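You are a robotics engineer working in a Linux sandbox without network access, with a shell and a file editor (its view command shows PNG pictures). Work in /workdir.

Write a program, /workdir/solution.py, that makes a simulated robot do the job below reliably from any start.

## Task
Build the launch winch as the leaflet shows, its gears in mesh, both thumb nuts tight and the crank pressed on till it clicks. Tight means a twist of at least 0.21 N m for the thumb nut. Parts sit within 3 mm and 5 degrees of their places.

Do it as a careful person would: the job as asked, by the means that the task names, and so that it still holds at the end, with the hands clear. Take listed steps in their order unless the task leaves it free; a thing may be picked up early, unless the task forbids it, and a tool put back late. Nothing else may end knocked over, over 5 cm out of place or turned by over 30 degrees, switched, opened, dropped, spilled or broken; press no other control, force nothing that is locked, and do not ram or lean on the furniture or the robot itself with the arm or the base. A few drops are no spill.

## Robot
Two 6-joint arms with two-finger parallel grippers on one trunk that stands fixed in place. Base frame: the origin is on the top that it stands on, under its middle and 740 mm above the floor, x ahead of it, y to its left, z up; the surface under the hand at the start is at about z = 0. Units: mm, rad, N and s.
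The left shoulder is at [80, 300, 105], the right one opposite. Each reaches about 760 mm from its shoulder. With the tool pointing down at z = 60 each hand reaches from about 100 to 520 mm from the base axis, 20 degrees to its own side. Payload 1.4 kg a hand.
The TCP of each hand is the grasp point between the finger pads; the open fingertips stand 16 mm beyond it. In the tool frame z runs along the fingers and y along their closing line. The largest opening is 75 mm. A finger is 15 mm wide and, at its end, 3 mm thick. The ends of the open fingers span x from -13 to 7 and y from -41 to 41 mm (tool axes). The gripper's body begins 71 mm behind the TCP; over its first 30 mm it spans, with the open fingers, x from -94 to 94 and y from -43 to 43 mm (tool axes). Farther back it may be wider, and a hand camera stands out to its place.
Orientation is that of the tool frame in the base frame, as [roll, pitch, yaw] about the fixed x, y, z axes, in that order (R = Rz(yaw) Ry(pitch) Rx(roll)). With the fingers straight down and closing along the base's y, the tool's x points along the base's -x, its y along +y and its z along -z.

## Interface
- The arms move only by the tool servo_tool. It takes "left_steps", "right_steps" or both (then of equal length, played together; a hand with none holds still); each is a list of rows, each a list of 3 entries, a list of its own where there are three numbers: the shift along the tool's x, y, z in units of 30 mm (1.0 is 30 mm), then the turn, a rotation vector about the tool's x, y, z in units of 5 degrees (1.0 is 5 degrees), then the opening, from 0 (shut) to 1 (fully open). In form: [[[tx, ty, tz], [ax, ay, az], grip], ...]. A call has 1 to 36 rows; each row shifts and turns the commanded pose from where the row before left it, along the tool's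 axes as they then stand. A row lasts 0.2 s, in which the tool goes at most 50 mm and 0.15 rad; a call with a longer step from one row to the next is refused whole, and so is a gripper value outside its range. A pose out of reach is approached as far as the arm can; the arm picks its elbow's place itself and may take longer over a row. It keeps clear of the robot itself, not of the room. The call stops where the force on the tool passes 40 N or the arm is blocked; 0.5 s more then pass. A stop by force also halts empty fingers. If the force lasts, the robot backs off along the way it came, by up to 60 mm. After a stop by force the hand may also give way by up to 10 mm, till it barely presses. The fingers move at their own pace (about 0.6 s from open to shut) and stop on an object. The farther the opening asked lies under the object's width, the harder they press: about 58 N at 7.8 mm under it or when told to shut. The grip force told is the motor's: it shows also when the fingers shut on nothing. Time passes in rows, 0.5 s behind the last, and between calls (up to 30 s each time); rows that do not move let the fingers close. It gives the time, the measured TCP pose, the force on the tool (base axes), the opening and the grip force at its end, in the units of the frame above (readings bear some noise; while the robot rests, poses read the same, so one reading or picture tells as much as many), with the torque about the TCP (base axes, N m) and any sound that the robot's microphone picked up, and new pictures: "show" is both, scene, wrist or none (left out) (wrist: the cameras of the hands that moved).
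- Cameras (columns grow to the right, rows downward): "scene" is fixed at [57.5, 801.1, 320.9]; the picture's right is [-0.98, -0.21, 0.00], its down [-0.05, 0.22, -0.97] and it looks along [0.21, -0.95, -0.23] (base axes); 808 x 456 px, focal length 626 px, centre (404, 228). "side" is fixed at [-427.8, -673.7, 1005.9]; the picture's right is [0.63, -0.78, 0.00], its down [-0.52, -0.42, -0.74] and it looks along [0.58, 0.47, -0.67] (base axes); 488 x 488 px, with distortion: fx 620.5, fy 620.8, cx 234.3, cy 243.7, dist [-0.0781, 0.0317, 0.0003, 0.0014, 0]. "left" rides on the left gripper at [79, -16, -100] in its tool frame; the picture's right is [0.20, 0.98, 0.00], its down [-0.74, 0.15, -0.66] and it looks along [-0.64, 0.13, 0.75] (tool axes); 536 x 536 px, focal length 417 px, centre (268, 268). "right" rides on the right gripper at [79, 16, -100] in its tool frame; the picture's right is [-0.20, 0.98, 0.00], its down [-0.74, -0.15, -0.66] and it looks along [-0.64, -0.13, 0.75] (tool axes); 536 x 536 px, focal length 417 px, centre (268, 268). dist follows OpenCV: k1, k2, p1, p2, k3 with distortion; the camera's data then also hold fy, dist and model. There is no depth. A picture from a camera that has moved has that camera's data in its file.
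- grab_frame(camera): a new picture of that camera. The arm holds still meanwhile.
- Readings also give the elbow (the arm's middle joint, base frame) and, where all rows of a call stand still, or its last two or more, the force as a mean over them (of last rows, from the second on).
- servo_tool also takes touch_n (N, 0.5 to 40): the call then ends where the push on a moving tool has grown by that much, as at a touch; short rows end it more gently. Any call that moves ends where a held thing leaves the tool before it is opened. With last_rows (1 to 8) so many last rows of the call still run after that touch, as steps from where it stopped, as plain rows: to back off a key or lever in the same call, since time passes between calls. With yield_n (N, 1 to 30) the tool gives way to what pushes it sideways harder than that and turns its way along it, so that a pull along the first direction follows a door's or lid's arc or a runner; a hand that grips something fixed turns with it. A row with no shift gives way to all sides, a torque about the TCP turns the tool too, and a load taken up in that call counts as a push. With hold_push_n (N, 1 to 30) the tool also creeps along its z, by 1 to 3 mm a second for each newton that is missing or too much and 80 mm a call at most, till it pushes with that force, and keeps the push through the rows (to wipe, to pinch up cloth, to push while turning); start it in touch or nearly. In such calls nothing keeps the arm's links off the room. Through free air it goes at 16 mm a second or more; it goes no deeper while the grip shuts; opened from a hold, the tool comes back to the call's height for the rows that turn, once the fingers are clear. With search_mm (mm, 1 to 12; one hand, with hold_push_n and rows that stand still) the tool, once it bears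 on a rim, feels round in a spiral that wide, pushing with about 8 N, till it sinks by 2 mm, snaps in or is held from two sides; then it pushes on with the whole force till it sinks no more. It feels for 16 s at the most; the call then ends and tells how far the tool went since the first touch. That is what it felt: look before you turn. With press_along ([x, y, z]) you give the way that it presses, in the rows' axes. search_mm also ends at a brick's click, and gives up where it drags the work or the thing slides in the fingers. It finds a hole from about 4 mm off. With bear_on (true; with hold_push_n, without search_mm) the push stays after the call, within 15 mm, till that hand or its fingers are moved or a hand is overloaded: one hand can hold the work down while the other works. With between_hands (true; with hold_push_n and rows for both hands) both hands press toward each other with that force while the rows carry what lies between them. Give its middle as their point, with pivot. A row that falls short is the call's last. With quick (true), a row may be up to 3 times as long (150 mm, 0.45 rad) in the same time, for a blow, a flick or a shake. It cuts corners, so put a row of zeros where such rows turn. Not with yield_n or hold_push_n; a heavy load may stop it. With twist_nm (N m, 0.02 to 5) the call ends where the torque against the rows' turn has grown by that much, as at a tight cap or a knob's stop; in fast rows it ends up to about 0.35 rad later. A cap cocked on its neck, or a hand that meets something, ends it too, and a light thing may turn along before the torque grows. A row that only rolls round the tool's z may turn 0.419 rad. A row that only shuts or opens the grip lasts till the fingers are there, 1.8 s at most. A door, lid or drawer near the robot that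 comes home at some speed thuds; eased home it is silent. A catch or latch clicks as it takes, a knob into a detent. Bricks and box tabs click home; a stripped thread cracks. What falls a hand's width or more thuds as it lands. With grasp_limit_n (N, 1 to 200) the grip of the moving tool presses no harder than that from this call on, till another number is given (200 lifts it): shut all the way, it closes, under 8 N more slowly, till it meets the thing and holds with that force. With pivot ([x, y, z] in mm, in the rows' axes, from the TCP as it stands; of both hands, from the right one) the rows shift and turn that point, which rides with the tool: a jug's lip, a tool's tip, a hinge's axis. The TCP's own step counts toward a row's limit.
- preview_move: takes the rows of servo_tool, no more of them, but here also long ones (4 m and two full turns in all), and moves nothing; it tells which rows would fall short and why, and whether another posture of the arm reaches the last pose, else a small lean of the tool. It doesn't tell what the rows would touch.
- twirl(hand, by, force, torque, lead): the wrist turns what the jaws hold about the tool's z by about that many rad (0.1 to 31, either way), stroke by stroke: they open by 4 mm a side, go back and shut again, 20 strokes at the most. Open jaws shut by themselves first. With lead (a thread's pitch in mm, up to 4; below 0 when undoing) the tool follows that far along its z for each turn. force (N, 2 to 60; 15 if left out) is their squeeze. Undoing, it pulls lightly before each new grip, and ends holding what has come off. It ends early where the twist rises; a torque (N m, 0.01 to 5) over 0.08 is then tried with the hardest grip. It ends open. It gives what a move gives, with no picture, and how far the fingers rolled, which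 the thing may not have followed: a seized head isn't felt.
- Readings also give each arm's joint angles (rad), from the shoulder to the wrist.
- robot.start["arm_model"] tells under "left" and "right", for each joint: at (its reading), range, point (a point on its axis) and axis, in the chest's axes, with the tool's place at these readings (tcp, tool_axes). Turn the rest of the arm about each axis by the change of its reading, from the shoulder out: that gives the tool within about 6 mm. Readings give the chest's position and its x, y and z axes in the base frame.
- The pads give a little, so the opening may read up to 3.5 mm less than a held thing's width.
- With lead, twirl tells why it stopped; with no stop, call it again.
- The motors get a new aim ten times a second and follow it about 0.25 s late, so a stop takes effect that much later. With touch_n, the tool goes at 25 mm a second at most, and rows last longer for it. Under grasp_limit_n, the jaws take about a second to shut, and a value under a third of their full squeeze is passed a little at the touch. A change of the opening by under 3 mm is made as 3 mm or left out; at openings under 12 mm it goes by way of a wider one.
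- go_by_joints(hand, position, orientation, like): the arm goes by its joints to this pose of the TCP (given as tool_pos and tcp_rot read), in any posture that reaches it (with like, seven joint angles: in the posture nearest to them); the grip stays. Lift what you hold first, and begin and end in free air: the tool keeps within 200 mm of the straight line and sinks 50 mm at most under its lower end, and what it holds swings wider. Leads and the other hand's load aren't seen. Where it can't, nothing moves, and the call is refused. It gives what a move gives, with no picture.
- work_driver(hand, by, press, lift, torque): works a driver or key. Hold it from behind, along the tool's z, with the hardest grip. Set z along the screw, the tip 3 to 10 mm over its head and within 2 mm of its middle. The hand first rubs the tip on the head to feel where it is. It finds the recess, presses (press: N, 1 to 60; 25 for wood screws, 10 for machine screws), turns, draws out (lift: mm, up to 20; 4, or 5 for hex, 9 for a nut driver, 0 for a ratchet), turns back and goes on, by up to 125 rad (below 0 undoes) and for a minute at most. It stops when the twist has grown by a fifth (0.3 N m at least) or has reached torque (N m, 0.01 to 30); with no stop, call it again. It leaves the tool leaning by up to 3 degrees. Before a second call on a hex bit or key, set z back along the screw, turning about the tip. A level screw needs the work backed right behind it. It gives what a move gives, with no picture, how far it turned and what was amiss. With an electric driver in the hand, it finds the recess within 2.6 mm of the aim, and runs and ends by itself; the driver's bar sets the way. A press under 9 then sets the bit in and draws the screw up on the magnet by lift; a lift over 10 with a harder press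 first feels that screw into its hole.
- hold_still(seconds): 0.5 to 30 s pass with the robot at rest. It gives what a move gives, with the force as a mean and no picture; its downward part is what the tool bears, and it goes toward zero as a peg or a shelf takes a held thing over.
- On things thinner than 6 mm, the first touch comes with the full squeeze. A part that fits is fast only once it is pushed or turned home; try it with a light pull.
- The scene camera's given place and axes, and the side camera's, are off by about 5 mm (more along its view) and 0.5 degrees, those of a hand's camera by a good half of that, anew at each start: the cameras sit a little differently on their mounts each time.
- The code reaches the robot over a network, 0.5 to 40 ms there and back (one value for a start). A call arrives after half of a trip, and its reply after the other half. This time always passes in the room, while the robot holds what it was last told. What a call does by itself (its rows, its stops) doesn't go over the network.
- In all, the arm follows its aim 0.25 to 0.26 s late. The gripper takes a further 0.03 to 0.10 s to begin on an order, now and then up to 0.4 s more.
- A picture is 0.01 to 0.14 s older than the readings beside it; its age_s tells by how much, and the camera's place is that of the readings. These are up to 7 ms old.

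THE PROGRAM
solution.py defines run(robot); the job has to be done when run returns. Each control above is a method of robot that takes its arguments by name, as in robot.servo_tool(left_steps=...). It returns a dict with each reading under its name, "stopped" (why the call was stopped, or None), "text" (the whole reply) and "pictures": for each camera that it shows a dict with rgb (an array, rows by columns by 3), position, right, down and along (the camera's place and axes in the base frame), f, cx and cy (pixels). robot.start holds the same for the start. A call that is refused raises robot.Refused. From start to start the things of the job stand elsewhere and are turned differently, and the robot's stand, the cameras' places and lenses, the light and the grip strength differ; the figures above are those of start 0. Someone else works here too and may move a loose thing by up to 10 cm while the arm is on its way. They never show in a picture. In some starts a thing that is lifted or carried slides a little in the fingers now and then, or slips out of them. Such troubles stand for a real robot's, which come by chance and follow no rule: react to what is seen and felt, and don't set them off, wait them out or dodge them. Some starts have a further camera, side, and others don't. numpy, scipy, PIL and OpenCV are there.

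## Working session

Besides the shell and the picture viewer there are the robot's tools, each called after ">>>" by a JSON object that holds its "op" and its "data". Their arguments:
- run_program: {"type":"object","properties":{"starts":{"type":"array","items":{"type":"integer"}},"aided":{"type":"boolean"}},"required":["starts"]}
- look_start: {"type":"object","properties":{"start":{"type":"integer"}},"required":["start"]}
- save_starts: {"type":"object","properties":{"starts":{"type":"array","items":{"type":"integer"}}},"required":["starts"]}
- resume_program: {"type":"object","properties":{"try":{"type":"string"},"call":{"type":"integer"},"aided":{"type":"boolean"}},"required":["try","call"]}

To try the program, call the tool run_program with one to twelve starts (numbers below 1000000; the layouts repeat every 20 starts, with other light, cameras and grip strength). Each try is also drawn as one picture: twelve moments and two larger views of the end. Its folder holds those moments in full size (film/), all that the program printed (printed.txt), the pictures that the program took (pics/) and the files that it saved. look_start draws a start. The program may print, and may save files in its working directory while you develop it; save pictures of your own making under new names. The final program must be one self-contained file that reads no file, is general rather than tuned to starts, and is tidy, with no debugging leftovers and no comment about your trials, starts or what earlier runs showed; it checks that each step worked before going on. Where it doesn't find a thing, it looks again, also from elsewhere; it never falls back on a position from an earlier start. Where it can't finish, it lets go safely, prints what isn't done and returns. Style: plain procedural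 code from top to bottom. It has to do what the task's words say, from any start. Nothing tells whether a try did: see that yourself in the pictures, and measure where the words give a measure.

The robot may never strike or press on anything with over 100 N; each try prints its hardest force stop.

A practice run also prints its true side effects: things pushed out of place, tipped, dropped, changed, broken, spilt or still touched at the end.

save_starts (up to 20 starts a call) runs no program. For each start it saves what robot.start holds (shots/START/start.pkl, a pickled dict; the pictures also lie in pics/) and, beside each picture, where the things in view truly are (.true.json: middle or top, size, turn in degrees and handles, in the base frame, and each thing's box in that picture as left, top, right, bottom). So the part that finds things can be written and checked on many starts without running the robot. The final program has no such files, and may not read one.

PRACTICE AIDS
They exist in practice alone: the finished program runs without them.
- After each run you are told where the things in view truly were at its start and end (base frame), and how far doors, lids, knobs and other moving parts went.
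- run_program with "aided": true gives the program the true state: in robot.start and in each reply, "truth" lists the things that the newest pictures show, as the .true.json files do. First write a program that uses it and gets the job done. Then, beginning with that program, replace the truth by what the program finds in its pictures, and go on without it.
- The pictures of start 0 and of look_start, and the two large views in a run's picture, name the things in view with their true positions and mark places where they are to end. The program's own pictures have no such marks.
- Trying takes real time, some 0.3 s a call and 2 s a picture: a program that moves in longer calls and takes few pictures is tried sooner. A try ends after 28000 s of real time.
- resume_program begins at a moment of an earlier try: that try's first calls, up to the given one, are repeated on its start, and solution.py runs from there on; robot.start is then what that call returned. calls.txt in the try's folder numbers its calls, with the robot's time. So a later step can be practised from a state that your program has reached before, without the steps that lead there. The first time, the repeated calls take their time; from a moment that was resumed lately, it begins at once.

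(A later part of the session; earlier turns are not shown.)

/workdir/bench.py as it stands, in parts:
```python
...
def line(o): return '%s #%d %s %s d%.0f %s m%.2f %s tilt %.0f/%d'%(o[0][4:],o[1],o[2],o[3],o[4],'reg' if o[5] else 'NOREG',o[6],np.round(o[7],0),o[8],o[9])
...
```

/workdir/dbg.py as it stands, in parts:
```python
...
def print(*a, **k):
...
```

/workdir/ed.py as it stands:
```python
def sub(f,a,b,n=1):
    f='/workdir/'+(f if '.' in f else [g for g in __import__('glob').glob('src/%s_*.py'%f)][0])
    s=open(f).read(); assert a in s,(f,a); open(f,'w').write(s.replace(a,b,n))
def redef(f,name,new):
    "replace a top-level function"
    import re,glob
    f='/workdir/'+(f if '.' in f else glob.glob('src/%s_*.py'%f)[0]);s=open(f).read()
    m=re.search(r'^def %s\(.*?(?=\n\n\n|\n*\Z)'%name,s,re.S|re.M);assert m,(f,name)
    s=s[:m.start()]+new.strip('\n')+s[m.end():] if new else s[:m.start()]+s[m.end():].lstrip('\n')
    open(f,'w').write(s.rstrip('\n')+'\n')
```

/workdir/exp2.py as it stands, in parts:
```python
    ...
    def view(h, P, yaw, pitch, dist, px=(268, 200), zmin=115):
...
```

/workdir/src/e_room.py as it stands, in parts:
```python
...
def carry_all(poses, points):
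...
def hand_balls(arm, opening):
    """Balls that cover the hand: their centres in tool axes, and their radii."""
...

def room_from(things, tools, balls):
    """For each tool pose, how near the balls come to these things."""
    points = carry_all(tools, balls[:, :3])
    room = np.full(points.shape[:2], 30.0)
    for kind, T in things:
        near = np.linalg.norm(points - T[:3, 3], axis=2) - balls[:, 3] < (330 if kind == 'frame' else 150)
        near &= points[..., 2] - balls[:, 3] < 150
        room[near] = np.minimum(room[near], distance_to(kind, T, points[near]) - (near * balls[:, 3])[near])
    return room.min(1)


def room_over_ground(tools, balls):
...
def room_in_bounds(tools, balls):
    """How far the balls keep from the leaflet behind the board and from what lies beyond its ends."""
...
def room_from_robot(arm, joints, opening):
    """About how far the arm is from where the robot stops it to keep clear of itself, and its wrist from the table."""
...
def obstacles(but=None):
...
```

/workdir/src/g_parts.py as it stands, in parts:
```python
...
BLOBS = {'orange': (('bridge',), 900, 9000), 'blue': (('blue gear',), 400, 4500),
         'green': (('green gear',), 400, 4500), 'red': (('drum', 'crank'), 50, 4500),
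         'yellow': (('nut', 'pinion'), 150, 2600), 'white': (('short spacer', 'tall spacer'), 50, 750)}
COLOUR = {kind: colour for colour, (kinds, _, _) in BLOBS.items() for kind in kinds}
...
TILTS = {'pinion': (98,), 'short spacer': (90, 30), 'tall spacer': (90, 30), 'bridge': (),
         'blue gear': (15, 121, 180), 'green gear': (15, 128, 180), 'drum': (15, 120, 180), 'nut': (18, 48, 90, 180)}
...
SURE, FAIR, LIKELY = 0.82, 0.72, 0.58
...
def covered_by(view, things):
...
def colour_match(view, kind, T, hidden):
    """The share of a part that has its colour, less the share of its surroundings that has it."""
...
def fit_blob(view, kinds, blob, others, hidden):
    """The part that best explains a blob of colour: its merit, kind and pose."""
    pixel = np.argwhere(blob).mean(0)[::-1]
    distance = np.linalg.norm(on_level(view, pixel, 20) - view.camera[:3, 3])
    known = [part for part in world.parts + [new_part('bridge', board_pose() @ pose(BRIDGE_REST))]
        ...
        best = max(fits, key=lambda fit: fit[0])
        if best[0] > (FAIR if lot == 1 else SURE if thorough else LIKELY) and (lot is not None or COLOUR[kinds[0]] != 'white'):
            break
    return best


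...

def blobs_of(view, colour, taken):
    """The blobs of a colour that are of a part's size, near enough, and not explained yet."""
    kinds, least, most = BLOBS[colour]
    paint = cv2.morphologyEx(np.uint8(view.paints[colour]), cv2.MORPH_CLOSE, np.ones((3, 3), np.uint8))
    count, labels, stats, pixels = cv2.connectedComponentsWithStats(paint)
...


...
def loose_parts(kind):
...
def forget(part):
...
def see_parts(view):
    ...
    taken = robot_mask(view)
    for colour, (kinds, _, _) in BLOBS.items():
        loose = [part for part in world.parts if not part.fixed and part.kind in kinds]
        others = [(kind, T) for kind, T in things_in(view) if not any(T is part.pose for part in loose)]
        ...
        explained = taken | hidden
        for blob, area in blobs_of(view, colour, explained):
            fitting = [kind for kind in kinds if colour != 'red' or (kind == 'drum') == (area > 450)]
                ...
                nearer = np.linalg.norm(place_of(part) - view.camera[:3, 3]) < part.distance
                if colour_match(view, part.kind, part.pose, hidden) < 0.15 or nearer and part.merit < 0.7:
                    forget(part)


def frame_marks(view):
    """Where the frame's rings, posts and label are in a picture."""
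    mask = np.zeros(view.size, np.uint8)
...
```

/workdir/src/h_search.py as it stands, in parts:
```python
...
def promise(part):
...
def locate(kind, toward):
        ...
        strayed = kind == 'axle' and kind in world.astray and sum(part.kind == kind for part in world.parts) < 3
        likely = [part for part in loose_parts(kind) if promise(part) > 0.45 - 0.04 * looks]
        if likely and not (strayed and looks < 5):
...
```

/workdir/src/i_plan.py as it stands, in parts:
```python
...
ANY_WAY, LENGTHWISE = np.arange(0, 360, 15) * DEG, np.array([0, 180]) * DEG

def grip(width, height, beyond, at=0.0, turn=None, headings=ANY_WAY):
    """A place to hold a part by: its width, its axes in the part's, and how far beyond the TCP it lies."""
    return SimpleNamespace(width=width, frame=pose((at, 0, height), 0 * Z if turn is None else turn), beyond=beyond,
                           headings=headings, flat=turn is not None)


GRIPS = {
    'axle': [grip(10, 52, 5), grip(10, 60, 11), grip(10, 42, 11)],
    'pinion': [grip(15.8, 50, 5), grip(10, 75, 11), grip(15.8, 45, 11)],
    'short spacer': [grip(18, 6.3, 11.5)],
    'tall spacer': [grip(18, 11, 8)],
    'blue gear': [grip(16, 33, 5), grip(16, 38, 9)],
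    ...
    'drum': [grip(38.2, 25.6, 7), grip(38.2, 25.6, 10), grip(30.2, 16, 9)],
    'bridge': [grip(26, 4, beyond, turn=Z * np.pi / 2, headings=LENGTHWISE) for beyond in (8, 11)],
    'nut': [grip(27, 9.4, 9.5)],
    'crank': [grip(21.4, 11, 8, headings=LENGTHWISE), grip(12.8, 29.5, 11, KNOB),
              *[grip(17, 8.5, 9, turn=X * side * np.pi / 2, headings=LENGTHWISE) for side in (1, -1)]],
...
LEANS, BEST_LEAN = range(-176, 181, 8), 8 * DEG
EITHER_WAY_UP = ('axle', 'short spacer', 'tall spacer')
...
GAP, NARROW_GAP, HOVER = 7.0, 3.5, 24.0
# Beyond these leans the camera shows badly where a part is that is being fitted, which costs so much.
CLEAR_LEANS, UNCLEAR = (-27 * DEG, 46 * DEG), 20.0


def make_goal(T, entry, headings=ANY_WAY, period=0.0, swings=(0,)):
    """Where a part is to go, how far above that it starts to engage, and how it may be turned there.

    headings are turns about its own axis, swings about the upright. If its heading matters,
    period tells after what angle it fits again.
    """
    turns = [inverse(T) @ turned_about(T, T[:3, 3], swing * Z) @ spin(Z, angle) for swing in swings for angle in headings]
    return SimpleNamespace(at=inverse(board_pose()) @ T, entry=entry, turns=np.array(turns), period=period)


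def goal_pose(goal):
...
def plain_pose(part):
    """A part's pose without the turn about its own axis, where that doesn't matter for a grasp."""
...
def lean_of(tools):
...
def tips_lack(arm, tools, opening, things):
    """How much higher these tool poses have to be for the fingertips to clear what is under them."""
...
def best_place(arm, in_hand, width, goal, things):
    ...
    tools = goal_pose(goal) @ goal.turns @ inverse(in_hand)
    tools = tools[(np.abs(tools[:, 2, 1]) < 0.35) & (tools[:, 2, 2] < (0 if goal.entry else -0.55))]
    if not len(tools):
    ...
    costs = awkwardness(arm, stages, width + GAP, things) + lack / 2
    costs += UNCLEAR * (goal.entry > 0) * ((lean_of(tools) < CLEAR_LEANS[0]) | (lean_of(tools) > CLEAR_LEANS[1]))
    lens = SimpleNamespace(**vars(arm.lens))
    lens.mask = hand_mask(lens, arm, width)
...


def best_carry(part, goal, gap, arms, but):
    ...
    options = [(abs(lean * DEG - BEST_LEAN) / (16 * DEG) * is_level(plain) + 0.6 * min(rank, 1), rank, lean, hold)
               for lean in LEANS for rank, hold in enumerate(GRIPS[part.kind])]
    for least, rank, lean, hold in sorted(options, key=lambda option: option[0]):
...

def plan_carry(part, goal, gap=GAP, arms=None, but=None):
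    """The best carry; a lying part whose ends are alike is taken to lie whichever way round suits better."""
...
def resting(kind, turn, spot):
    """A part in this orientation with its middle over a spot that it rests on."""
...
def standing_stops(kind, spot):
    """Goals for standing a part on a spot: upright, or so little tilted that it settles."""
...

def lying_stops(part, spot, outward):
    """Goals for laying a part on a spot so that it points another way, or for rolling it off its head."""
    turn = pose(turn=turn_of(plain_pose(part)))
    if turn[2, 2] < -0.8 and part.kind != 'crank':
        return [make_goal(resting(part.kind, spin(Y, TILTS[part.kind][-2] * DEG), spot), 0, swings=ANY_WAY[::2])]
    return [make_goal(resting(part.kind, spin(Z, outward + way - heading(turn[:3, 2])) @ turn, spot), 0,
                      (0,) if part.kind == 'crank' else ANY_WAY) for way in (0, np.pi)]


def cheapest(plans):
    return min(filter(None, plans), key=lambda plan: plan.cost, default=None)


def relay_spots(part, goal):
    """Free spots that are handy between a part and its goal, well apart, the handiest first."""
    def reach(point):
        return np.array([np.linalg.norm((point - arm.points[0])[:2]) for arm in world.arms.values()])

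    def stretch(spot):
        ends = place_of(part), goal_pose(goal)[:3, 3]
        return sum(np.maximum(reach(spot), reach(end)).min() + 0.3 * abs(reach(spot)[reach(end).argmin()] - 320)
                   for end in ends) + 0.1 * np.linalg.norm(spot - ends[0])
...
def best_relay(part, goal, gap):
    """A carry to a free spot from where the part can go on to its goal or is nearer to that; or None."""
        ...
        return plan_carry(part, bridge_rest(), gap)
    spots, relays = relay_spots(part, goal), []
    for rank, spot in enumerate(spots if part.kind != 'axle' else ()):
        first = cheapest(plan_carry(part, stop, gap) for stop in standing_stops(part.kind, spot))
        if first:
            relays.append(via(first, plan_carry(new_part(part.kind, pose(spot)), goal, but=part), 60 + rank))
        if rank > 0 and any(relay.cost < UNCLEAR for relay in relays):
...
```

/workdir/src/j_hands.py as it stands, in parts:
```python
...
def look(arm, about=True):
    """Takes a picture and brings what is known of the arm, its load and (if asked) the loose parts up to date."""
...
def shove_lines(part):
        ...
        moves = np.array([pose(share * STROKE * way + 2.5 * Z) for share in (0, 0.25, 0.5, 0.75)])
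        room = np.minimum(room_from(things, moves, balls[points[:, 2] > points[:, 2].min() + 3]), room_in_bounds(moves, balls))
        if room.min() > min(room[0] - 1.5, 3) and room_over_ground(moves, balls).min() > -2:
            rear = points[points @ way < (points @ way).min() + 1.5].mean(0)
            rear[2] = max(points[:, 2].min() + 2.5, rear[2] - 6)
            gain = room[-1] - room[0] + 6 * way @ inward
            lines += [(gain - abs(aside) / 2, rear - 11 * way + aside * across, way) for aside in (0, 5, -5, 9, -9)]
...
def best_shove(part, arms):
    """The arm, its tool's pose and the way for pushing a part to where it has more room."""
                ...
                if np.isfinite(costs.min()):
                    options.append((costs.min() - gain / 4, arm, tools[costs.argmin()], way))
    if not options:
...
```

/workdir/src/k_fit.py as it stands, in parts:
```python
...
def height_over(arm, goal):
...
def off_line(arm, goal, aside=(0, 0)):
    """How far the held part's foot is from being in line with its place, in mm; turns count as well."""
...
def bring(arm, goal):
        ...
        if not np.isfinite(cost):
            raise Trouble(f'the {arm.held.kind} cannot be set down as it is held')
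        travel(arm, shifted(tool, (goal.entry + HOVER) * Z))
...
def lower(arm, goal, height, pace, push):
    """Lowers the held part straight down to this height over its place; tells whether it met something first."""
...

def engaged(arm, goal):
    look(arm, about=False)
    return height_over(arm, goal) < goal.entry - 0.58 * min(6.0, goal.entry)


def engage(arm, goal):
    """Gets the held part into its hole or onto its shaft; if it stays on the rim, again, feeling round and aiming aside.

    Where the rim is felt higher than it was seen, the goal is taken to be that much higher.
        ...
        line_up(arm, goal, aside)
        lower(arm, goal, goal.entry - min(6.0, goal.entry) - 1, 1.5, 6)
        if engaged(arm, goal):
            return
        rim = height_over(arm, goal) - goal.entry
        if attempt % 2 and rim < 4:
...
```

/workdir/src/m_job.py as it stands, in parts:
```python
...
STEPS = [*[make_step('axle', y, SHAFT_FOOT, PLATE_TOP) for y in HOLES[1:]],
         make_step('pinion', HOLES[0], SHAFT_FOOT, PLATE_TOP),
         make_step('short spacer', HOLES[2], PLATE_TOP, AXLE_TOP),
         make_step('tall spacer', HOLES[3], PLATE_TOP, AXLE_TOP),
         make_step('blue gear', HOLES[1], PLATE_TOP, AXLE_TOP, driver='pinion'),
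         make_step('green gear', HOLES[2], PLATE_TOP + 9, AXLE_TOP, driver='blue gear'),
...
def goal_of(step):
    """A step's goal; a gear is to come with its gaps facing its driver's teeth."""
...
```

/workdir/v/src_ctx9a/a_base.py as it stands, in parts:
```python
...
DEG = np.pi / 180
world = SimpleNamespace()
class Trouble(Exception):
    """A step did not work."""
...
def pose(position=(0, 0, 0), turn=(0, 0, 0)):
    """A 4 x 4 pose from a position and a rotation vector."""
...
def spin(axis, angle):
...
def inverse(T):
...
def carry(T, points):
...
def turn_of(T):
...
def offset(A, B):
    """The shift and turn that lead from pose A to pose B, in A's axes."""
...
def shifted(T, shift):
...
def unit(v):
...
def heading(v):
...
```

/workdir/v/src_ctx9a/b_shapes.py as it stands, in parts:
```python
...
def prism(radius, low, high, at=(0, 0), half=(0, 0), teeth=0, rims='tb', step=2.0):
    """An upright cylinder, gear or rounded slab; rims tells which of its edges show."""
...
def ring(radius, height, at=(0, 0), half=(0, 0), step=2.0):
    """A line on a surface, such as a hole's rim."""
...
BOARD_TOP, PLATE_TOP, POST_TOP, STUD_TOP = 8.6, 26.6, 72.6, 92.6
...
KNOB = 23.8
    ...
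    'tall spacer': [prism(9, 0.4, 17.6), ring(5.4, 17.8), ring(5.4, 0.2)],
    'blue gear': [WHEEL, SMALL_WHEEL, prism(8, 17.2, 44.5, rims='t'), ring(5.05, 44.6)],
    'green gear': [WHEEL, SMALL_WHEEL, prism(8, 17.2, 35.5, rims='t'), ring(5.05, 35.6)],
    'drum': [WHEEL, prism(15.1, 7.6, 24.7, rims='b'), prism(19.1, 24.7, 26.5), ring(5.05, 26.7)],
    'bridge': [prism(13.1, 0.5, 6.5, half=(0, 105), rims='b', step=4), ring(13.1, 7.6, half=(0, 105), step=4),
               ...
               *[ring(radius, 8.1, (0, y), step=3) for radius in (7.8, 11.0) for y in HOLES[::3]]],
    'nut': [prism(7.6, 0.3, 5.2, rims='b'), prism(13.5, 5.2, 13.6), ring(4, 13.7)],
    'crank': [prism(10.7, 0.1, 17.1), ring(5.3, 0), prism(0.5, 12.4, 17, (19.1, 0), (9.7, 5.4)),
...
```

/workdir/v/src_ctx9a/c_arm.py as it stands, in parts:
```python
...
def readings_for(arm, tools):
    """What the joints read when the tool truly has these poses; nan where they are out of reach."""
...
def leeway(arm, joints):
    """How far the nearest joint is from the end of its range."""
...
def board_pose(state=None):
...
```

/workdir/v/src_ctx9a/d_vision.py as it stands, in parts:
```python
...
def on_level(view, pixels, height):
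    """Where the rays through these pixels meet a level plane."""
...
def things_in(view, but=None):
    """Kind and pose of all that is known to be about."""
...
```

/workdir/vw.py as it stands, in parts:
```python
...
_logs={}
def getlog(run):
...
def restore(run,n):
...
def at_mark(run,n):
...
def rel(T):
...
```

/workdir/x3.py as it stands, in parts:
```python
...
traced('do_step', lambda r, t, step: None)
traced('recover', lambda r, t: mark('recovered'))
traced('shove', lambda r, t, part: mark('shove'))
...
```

```bash
cd /workdir; export OMP_NUM_THREADS=1; ./tr 021_start61 208 236 140 | grep -v "None\|opening\|! set_in\|! bring\|! pick" | cut -c1-135 | tail -32;  python3 vw.py 021_start61 232,234,276 400
```

```text
#208 plan axle [65.9 259.2 13.7 | -86.4 3.6 yaw 176.4] right cost 6.0 lean 2
#208 relay ('left', '29.7', '[60.1 196.8 13.4 | -47.2 42.8 yaw 47.2]')
#209 follow l [-64.6 652.0 184.7 | 7.6 9.2 yaw -129.6] miss 3.5 F[0.9 0.2 -1.9] w75.1
#210 follow r [1.5 267.0 66.4 | 25.7 -5.2 yaw -1.7] miss 5.4 F[-0.1 -1.9 -0.4] w40.0
#211 look r pic 63 reg tool [4.8 266.8 71.0 | 25.2 -5.1 yaw -2.9]
#211 plan axle [1.7 271.6 16.3 | 88.3 -1.7 yaw -1.7] right cost 26.9 lean -26
#212 follow r [4.8 259.7 67.3 | 26.4 10.9 yaw -7.9] miss 3.7 F[1.1 1.6 -0.6] w40.0
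#213 look r pic 64 reg tool [8.0 257.8 65.1 | 27.4 10.2 yaw -7.8]
#213 plan axle [3.7 272.4 17.2 | 86.3 -3.7 yaw -3.7] right cost 26.4 lean -26
#214 glide err [1.16 3.36 4.74] 1.3deg F[-1. -2.2 -0.1] w23.7
#215 feel 4 9 err [-1. -2.74 -1.81] 1.3deg F[-0.6 -1.7 0.7] w23.7
#216 feel 4 9 err [-0.07 1.39 1.8 ] 0.3deg F[0.5 -1.1 0.9] w23.7
#217 feel 4 9 err [-0.13 -1.03 -0.11] 0.3deg F[-0.4 -1.6 2.6] w23.7
#218 feel 4 9 err [-0.14 -0.7 -0.28] 0.4deg F[-0.9 -3.4 2.5] w23.7
#220 look r pic 65 NOREG held 0.68 [71.9 270.3 9.4 | -85.5 3.6 yaw 167.1]
#221 glide err [-0.4 0.39 -5.45] 0.3deg [71.1 267.2 21.3 | -85.4 3.5 yaw 170.1] F[0.3 0.4 -1.5] w8.5
#222 glide err [-0.14 0.22 -0.15] 0.2deg [70.7 263.0 42.6 | -85.3 3.7 yaw 167.7] F[-0.1 0.5 -1.9] w8.5
#222 route low [62. 107. 107. 116.]
#223 follow r [-14.3 -55.9 115.9 | 51.6 -22.7 yaw 154.7] miss 3.9 F[0.7 0.9 0. ] w8.5
#224 look r pic 66 reg held 0.74 [-0.6 -60.9 51.4 | 1.2 0.2 yaw -14.2]
#225 feel 4 8 err [-2.31 -1.96 -0.4 ] 1.0deg [-3.0 -65.8 40.1 | 0.6 0.7 yaw -14.2] F[1. 0.5 -0.1] w8.5
#226 look r pic 67 reg held 0.77 [-3.3 -65.7 40.2 | 0.7 0.6 yaw -14.2]
#227 feel 4 8 err [-0.39 -0.5 -0.24] 0.2deg [-0.4 -63.4 34.3 | 0.0 -0.1 yaw -14.3] F[-0.9 -0.3 1.3] w8.5
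#228 look r pic 68 reg held 0.73 [-0.0 -63.3 34.7 | -0.1 -0.0 yaw -14.4]
#229 feel 4 8 err [0.3 0.25 -0.26] 0.2deg [0.4 -62.7 30.9 | -0.1 -0.1 yaw -14.5] F[0.1 1. 0.3] w8.5
#230 look r pic 69 reg held 0.70 [0.5 -62.4 30.7 | -0.1 -0.2 yaw -14.5]
#231 feel 4 8 err [0.24 0.33 0.56] 0.2deg [0.5 -62.4 30.7 | -0.1 -0.2 yaw -14.5] F[0.1 0.6 0.2] w8.5
#232 look r pic 70 reg held 0.72 [0.4 -62.4 30.6 | -0.1 -0.2 yaw -14.5]
#233 feel 1.5 6 err [1.54 -2.15 2.31] 0.9deg [2.9 -64.9 22.2 | -0.9 0.1 yaw -14.8] F[1. 0.6 0. ] w8.5
#234 look r pic 71 reg held 0.84 [3.6 -65.2 23.6 | -1.3 0.2 yaw -14.7]
#235 glide err [0.64 1.23 -1.26] 0.3deg [4.4 -63.6 33.3 | -1.5 -0.1 yaw -14.6] F[-0.3 -0.7 -0.6] w8.5
#236 look r pic 72 reg held 0.76 [3.3 -64.0 33.2 | -0.8 -0.1 yaw -14.7]
232 held 0.72 [0.4 -62.4 30.6 | -0.1 -0.2 yaw -14.5]
234 held 0.84 [3.6 -65.2 23.6 | -1.3 0.2 yaw -14.7]
276 held 0.24 [12.1 -64.4 17.3 | -4.2 1.8 yaw -15.9]
```

View /workdir/v/a.png

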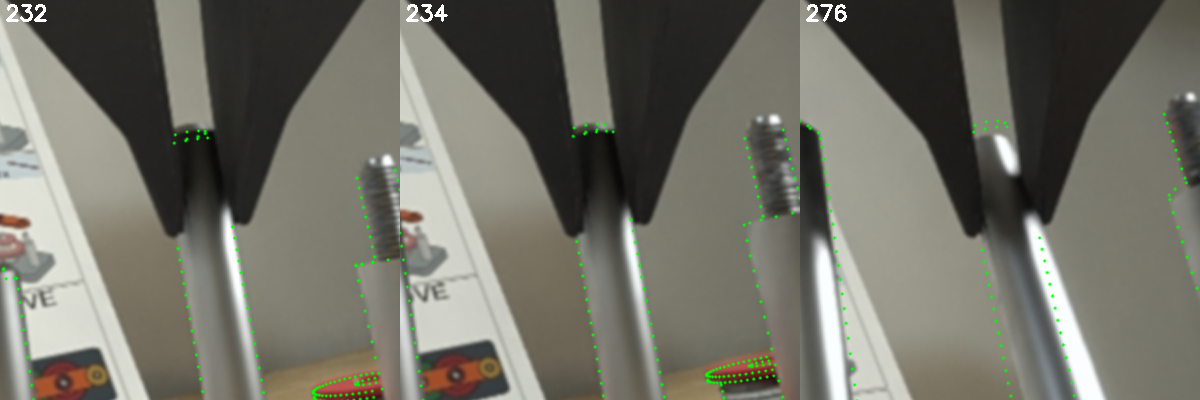

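```bash
cd /workdir; export OMP_NUM_THREADS=1; cp -r src v/src_ctx9b; cat > t50.py <<'P'
# why "cannot be set down as it is held"
from vw import *
import re,vw
for run in sys.argv[1:]:
  tr=open(f'runs/{run}/trace.txt').read()
  for n in map(int,re.findall(r'#(\d+)   ! bring the .* cannot be set down',tr)):
    _,log,marks=getlog(run);m=max(k for k in marks if k<=n and marks[k][0] in('pick_up','recovered','done'))
    pic=max(e['n'] for e in log if e['snap'] and e['n']<=n)
    if pic>m: arm,e=restore(run,pic);look(arm,False)
    else: at_mark(run,m);arm=next(a for a in world.arms.values() if a.held)
    ctx=[l for l in tr[:tr.index('#%d   ! bring'%n)].split('\n') if ' relay ' in l or ' plan ' in l]
    print(run,n,arm.held.kind,'inhand',offset(arm.held.taken,arm.held.pose)/np.r_[1,1,1,DEG,DEG,DEG],'slid' if pic>m else '');print('   ',ctx[-1][:120]);print('   ',[l for l in ctx if 'relay' in l][-1:])
  vw._logs.clear()
P
python3 t50.py 021_start61 021_start66
```

```text
021_start61 163 axle inhand [ 0.88 -0.17  0.76 -0.11 -1.01  0.02] 
    #151 plan axle [66.1 62.5 14.1 | -26.0 64.0 yaw -65.6] left cost 6.2 lean 15 0.5s
    ["#146 relay ('left', '8.1', '[52.1 136.9 12.4 | 42.1 42.6 yaw -60.3]') 14.3s"]
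021_start61 849 nut inhand [-0.1   0.2  -0.47  0.08  0.45 -0.59] 
    #841 plan nut [-35.2 130.6 22.7 | -19.6 70.3 yaw -66.5] left cost 5.4 lean 35 0.2s
    ["#837 relay ('left', '4.2', '[92.7 -20.0 10.9 | 20.0 0.0 yaw 0.0]') 6.9s"]
021_start66 357 axle inhand [ 0.09  0.02  0.08  0.09 -0.63  0.04] 
    #349 plan axle [-76.7 -80.6 12.8 | 62.7 8.8 yaw 12.1] right cost 31.5 lean 52 1.4s
    ["#303 relay ('left', '35.5', '[40.9 160.4 12.9 | 89.3 -0.7 yaw -90.7]') 6.6s"]
021_start66 533 short spacer inhand [ 0.09 -0.14  1.28 -1.56  0.01 -0.17] 
    #524 plan short spacer [-70.8 -180.3 8.6 | 0.1 0.7 yaw -0.4] left cost 4.1 lean 33 0.4s
    ["#466 relay ('right', '6.3', '[-5.0 -260.0 8.6 | 0.0 0.0 yaw -0.6]') 3.2s"]
```

```bash
cd /workdir; export OMP_NUM_THREADS=1; cat > t51.py <<'P'
from vw import *
import vw
def why(arm,goal):
    in_hand,width,things=arm.held.pose,arm.held.hold.width,obstacles()
    tools = goal_pose(goal) @ goal.turns @ inverse(in_hand);rows=[]
    for t in tools:
        if abs(t[2,1])>0.45 or t[2,2]>-0.2: continue
        lack=min(tips_lack(arm,t[None],width+GAP,things)[0],4)
        st=np.array([shifted(t,up*Z) for up in np.linspace(0,goal.entry+HOVER,3+int(goal.entry/20))]);st[0,2,3]+=lack
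        j=readings_for(arm,st);sl=leeway(arm,j).min()
        if sl<-0.05: continue
        b=hand_balls(arm,width+GAP);r=b[b[:,2]<=8];tp=b[b[:,2]>8]
        rows.append((sl,room_from(things,st,r).min(),room_over_ground(st,r).min(),room_in_bounds(st,r).min()+8,room_from_robot(arm,j,width+GAP).min(),min(room_from(things,st,tp).min(),room_over_ground(st,tp).min()),t[2,1],t[2,2]))
    rows=np.array(rows);sc=np.min([(rows[:,0]-.05)*100,*(rows[:,1:4].T-2.5),rows[:,4]+14,rows[:,5]-.2,(0.35-abs(rows[:,6]))*57,(-0.55*(not goal.entry)-rows[:,7])*57],0)
    print('slack things ground bounds guard tips tip down\n',rows[np.argsort(-sc)[:2]])
for run,n,g in [('021_start61',163,None),('021_start61',849,None),('021_start66',357,None),('021_start66',533,None)]:
    _,log,marks=getlog(run);m=max(k for k in marks if k<=n and marks[k][0]=='pick_up');at_mark(run,m);arm=next(a for a in world.arms.values() if a.held)
    if n==163: goal=make_goal(board_pose()@pose((52.1,136.9,12.4))@spin(Z,45*DEG)@spin(Y,72*DEG),0)
    elif n==849: goal=standing_stops('nut',carry(board_pose(),(95,-20,BOARD_TOP)))[1]
    else: goal=goal_of(STEPS[world.done])
    why(arm,goal)
P
python3 t51.py
```

```text
slack things ground bounds guard tips tip down
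 [[  0.06  10.56  23.94 107.25 157.1   16.4    0.08  -0.85]
 [  0.43  -6.15  22.81 111.09 185.17  15.5   -0.16  -0.84]]
slack things ground bounds guard tips tip down
 [[ 0.29  0.77  2.96 25.52 94.14  1.2  -0.15 -0.78]
 [-0.02 -1.3   1.47 44.37 99.58  1.2  -0.22 -0.74]]
slack things ground bounds guard tips tip down
 [[  0.45  10.59  -3.2  206.34  -0.68  20.53   0.    -0.45]
 [ -0.03  10.64  -3.18 207.1   31.13  20.53   0.    -0.45]]
slack things ground bounds guard tips tip down
 [[  0.47   4.2   27.46 189.28 115.31  -0.22   0.    -0.86]
 [  0.6    7.07  29.42 193.76 124.33  -0.6    0.    -0.86]]
```

```bash
cd /workdir; export OMP_NUM_THREADS=1; cat > e3.py <<'P'
from ed import *
# shapes
sub('b',"'nut': [prism(7.6, 0.3, 5.2, rims='b'), prism(13.5, 5.2, 13.6), ring(4, 13.7)],","'nut': [prism(7.6, 0.3, 5.1), prism(13.5, 5.2, 13.6), ring(4, 13.7), ring(4, 0.1)],")
sub('b',"ring(5.05, 44.6)]","ring(5.05, 44.6), ring(5.05, 0.7)]")
sub('b',"ring(5.05, 35.6)]","ring(5.05, 35.6), ring(5.05, 0.7)]")
sub('b',"ring(5.05, 26.7)]","ring(5.05, 26.7), ring(5.05, 0.7)]")
sub('g',"""        if best[0] > (FAIR if lot == 1 else SURE if thorough else LIKELY) and (lot is not None or COLOUR[kinds[0]] != 'white'):
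""","""        mistakable = lot is None and COLOUR[kinds[0]] == 'white' or not lot and best[1] == 'nut' and 'nut' in world.astray
        if best[0] > (FAIR if lot == 1 else SURE if thorough else LIKELY) and not mistakable:
""")
# planner
sub('i','''def grip(width, height, beyond, at=0.0, turn=None, headings=ANY_WAY):
    """A place to hold a part by: its width, its axes in the part's, and how far beyond the TCP it lies."""
    return SimpleNamespace(width=width, frame=pose((at, 0, height), 0 * Z if turn is None else turn), beyond=beyond,
                           headings=headings, flat=turn is not None)''','''def grip(width, height, beyond, at=(0, 0), turn=None, headings=ANY_WAY, fits=True):
    """A place to hold a part by: its width, its axes in the part's, how far beyond the TCP it lies, whether it serves for fitting."""
    return SimpleNamespace(width=width, frame=pose((*at, height), 0 * Z if turn is None else turn), beyond=beyond,
                           headings=headings, flat=turn is not None, fits=fits)''')
sub('i',"""    'bridge': [grip(26, 4, beyond, turn=Z * np.pi / 2, headings=LENGTHWISE) for beyond in (8, 11)],
    'nut': [grip(27, 9.4, 9.5)],""","""    'bridge': [grip(26, 4, beyond, (0, y), Z * np.pi / 2, LENGTHWISE, fits=not y)
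               for beyond, y in ((8, 0), (11, 0), (11, 45), (11, -45), (11, 97), (11, -97))],
    'nut': [grip(27, 9.4, 9.5), grip(27, 9.4, 12.5, fits=False)],""")
sub('i',"grip(12.8, 29.5, 11, KNOB)","grip(12.8, 29.5, 11, (KNOB, 0))")
sub('i',"for lean in LEANS for rank, hold in enumerate(GRIPS[part.kind])]","for lean in LEANS for rank, hold in enumerate(GRIPS[part.kind]) if hold.fits or not goal.entry]")
sub('i',"CLEAR_LEANS, UNCLEAR = (-27 * DEG, 46 * DEG), 20.0","CLEAR_LEANS, UNCLEAR = (-27 * DEG, 50 * DEG), 20.0")
sub('i',"""    costs += UNCLEAR * (goal.entry > 0) * ((lean_of(tools) < CLEAR_LEANS[0]) | (lean_of(tools) > CLEAR_LEANS[1]))
""","""    beyond = np.maximum(CLEAR_LEANS[0] - lean_of(tools), lean_of(tools) - CLEAR_LEANS[1]) * (goal.entry > 0)
    costs += np.where(beyond > 0, UNCLEAR + 0.3 * beyond / DEG, 0)
""")
sub('i',"def make_goal(T, entry, headings=ANY_WAY, period=0.0, swings=(0,)):","def make_goal(T, entry, headings=ANY_WAY, period=0.0, swings=(0,), askew=0.35):")
sub('i',"""    period tells after what angle it fits again.
""","""    period tells after what angle it fits again. askew bounds the slope of the fingers' closing line.
""")
sub('i',"turns=np.array(turns), period=period)","turns=np.array(turns), period=period, askew=askew)")
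sub('i',"(np.abs(tools[:, 2, 1]) < 0.35)","(np.abs(tools[:, 2, 1]) < goal.askew)")
redef('i','lying_stops','''
def lying_stops(part, spot, outward):
    """Goals for laying a part on a spot so that it points another way."""
    turn = pose(turn=turn_of(plain_pose(part)))
    return [make_goal(resting(part.kind, spin(Z, outward + way - heading(turn[:3, 2])) @ turn, spot), 0,
                      (0,) if part.kind == 'crank' else ANY_WAY) for way in (0, np.pi)]


def on_its_head(part):
    return part.pose[2, 2] < -0.7 and part.kind not in EITHER_WAY_UP and (part.kind == 'crank' or part.pose[2, 2] < -0.9)


def tipping_stops(part, spot):
    """Goals for letting a part go that lies on its head, so far tipped that it falls on its side; the surest first."""
    if part.kind != 'crank':
        return [make_goal(resting(part.kind, spin(Y, (TILTS[part.kind][-2] + less) * DEG), spot), 0, swings=ANY_WAY[::2])
                for less in (0, 7, 14)]
    turn = pose(turn=turn_of(part.pose))
    return [make_goal(resting('crank', spin(unit(turn[:3, 0] * [1, 1, 0]), roll * DEG) @ turn, spot), 0, (0,), swings=ANY_WAY[::2], askew=0.7)
            for roll in (38, -38, 28, -28)]
''')
sub('i',"""    spots, relays = relay_spots(part, goal), []
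""","""    spots, relays = relay_spots(part, goal), []
    if on_its_head(part):
        plans = (plan_carry(part, stop, gap) for stops in zip(*[tipping_stops(part, spot) for spot in spots[:4]]) for stop in stops)
        return next(filter(None, plans), None)
""")
# shove
sub('e','''def room_from(things, tools, balls):
    """For each tool pose, how near the balls come to these things."""
    points = carry_all(tools, balls[:, :3])''','''def room_from(things, tools, balls):
    """For each tool pose, how near the balls come to these things."""
    return rooms_from(things, tools, balls).min(1)


def rooms_from(things, tools, balls):
    points = carry_all(tools, balls[:, :3])''')
sub('e',"""- (near * balls[:, 3])[near])
    return room.min(1)""","""- (near * balls[:, 3])[near])
    return room""")
sub('j',"""        room = np.minimum(room_from(things, moves, balls[points[:, 2] > points[:, 2].min() + 3]), room_in_bounds(moves, balls))
        if room.min() > min(room[0] - 1.5, 3) and room_over_ground(moves, balls).min() > -2:""","""        room = np.minimum(rooms_from(things, moves, balls[points[:, 2] > points[:, 2].min() + 3]), room_in_bounds(moves, balls)[:, None])
        if room.min() > min(room[0].min() - 1.5, 3) and room_over_ground(moves, balls).min() > -2:""")
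sub('j',"gain = room[-1] - room[0] + 6 * way @ inward","gain = room[-1].min() + 3 * room[-1].mean() + 6 * way @ inward + 30 * abs(way @ part.pose[:3, 1]) * on_its_head(part)")
sub('j',"options.append((costs.min() - gain / 4,","options.append((costs.min() - gain / 3,")
# search
sub('h',"if promise(part) > 0.45 - 0.04 * looks]","if part.merit > SURE or promise(part) > 0.45 - 0.04 * looks]")
sub('g','''def blobs_of(view, colour, taken):
    """The blobs of a colour that are of a part's size, near enough, and not explained yet."""
    kinds, least, most = BLOBS[colour]
''','''def blobs_of(view, colour, least, most, taken):
    """The blobs of a colour that are of this size, near enough, and not explained yet."""
''')
sub('g',"for colour, (kinds, _, _) in BLOBS.items():\n        loose","for colour, (kinds, least, most) in BLOBS.items():\n        loose")
sub('g',"blobs_of(view, colour, explained)","blobs_of(view, colour, least, most, explained)")
sub('g',"""                if colour_match(view, part.kind, part.pose, hidden) < 0.15 or nearer and part.merit < 0.7:
                    forget(part)
""","""                if colour_match(view, part.kind, part.pose, hidden) < 0.15 or nearer and part.merit < 0.7:
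                    forget(part)
    if 'crank' in world.astray and not loose_parts('crank'):
        view.puzzles += [(['crank'], on_level(view, np.argwhere(blob).mean(0)[::-1], 20))
                         for blob, _ in blobs_of(view, 'black', 300, 1100, taken | covered_by(view, things_in(view)))]
""")
# engage
redef('k','engaged','''
def engaged(arm, goal):
    """Whether a picture shows the held part some way into its place."""
    look(arm, about=False)
    if off_line(arm, goal) > 8:
        raise Trouble(f'the {arm.held.kind} has swerved')
    return height_over(arm, goal) < goal.entry - 0.58 * min(6.0, goal.entry)
''')
sub('k',"""        lower(arm, goal, goal.entry - min(6.0, goal.entry) - 1, 1.5, 6)
        if engaged(arm, goal):
            return
""","""        met = lower(arm, goal, goal.entry - min(6.0, goal.entry) - 1, 1.5, 6)
        if engaged(arm, goal):
            return
        if not met and height_over(arm, goal) < goal.entry - 1.5:
            lower(arm, goal, height_over(arm, goal) - 3.5, 1.5, 4)
            if engaged(arm, goal):
                return
""")
P
python3 e3.py; cat > t52.py <<'P'
from vw import *
for n in (490,493,512,515,533,536):
    arm,e=restore('021_start70',n);v=look(arm)
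    print(n,v.registered,[(round(float(p.merit),2),rel(p.pose)) for p in loose_parts('nut') if p.view==v.number])
at_mark('021_start70',512);p=loose_parts('nut')[0];g=goal_of(STEPS[11])
for xy in ((130,-125),(-70,-60),(70,200),(-70,100),(150,260),(80,-260)):
    p.pose=resting('nut',spin(Y,np.pi),carry(board_pose(),(*xy,BOARD_TOP)));t=time.time();pl=best_relay(p,g,GAP)
    print(xy,pl and (pl.arm.hand,round(pl.cost,1),round(lean_of(pl.tool)/DEG),pl.hold.beyond,round(np.arccos(goal_pose(pl.goal)[2,2])/DEG)),'%.1fs'%(time.time()-t))
import vw;vw._logs.clear()
for n in (1062,1066,1121,1154,1156):
    arm,e=restore('021_start61',n);v=look(arm);print(n,[(k,np.round(carry(inverse(board_pose()),s))) for k,s in v.puzzles if 'crank' in k],[(round(float(p.merit),2),rel(p.pose)) for p in loose_parts('crank')])
arm,e=restore('021_start61',1192);look(arm);p=loose_parts('crank')[0];t=time.time();pl=best_relay(p,goal_of(STEPS[12]),GAP);print(pl and (pl.cost,rel(goal_pose(pl.goal)),pl.hold.width),time.time()-t)
a,tool,way=best_shove(p,world.arms.values());print(rel(p.pose),rel(tool),way)
vw._logs.clear()
for n in (402,580,679,774):
    arm,e=restore('021_start64',n);look(arm);p=loose_parts('bridge')[0];pl=best_relay(p,None,GAP);a,tool,way=best_shove(p,world.arms.values());print(rel(p.pose),pl and (pl.cost,pl.hold.frame[:3,3]),way)
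P
python3 t52.py
```

```text
490 True [(0.9, '[149.2 -121.6 7.7 | 0.0 -0.0 yaw -0.7]')]
493 True [(0.71, '[150.8 -125.0 23.2 | -0.9 1.6 yaw -21.6]')]
512 True [(0.75, '[126.4 -121.1 7.5 | 3.9 -0.1 yaw -31.9]')]
515 True [(0.75, '[130.7 -121.4 21.3 | -0.0 0.0 yaw 179.9]')]
533 False [(0.85, '[121.0 -130.0 22.0 | 0.3 0.2 yaw 179.8]')]
536 True [(0.8, '[119.9 -128.9 4.5 | 0.1 0.0 yaw -1.3]')]
(130, -125) ('right', np.float64(8.5), -36, 12.5, 90) 0.8s
(-70, -60) ('right', np.float64(10.0), -36, 12.5, 90) 1.0s
(70, 200) ('left', np.float64(9.1), -36, 12.5, 90) 0.2s
(-70, 100) ('right', np.float64(11.3), -36, 12.5, 90) 2.5s
(150, 260) ('left', np.float64(9.2), -36, 12.5, 90) 0.2s
(80, -260) ('right', np.float64(8.9), -36, 12.5, 90) 0.2s
1062 [(['crank'], array([11., 95., 20.])), (['crank'], array([189.,  55.,  20.]))] []
1066 [(['crank'], array([ -6., 103.,  20.])), (['crank'], array([191.,  54.,  20.]))] []
1121 [(['crank'], array([191.,  54.,  20.]))] []
1154 [(['crank'], array([204.,  64.,  20.])), (['crank'], array([ 15., 103.,  20.])), (['crank'], array([193.,  54.,  20.]))] []
1156 [(['crank'], array([190.,  52.,  20.]))] []
(np.float64(7.5240417031073665), '[61.9 -166.5 27.8 | 42.1 19.4 yaw -37.5]', 12.8) 0.7212836742401123
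[62.2 -159.0 28.7 | 32.8 -9.5 yaw -14.6] [54.5 -177.4 34.8 | 2.1 -7.7 yaw 105.3] [0.5  0.87 0.  ]
[62.8 -53.7 31.1 | -49.8 -1.3 yaw 169.9] None [ 0.26 -0.97  0.  ]
[53.8 65.6 7.7 | 0.2 0.1 yaw -2.3] (np.float64(5.33424234036776), array([ 0., 97.,  4.])) [0. 1. 0.]
[51.6 32.4 8.6 | 0.1 0.1 yaw -0.6] None [0. 1. 0.]
[48.5 5.5 8.2 | 0.0 -0.0 yaw 0.0] None [0. 1. 0.]
```

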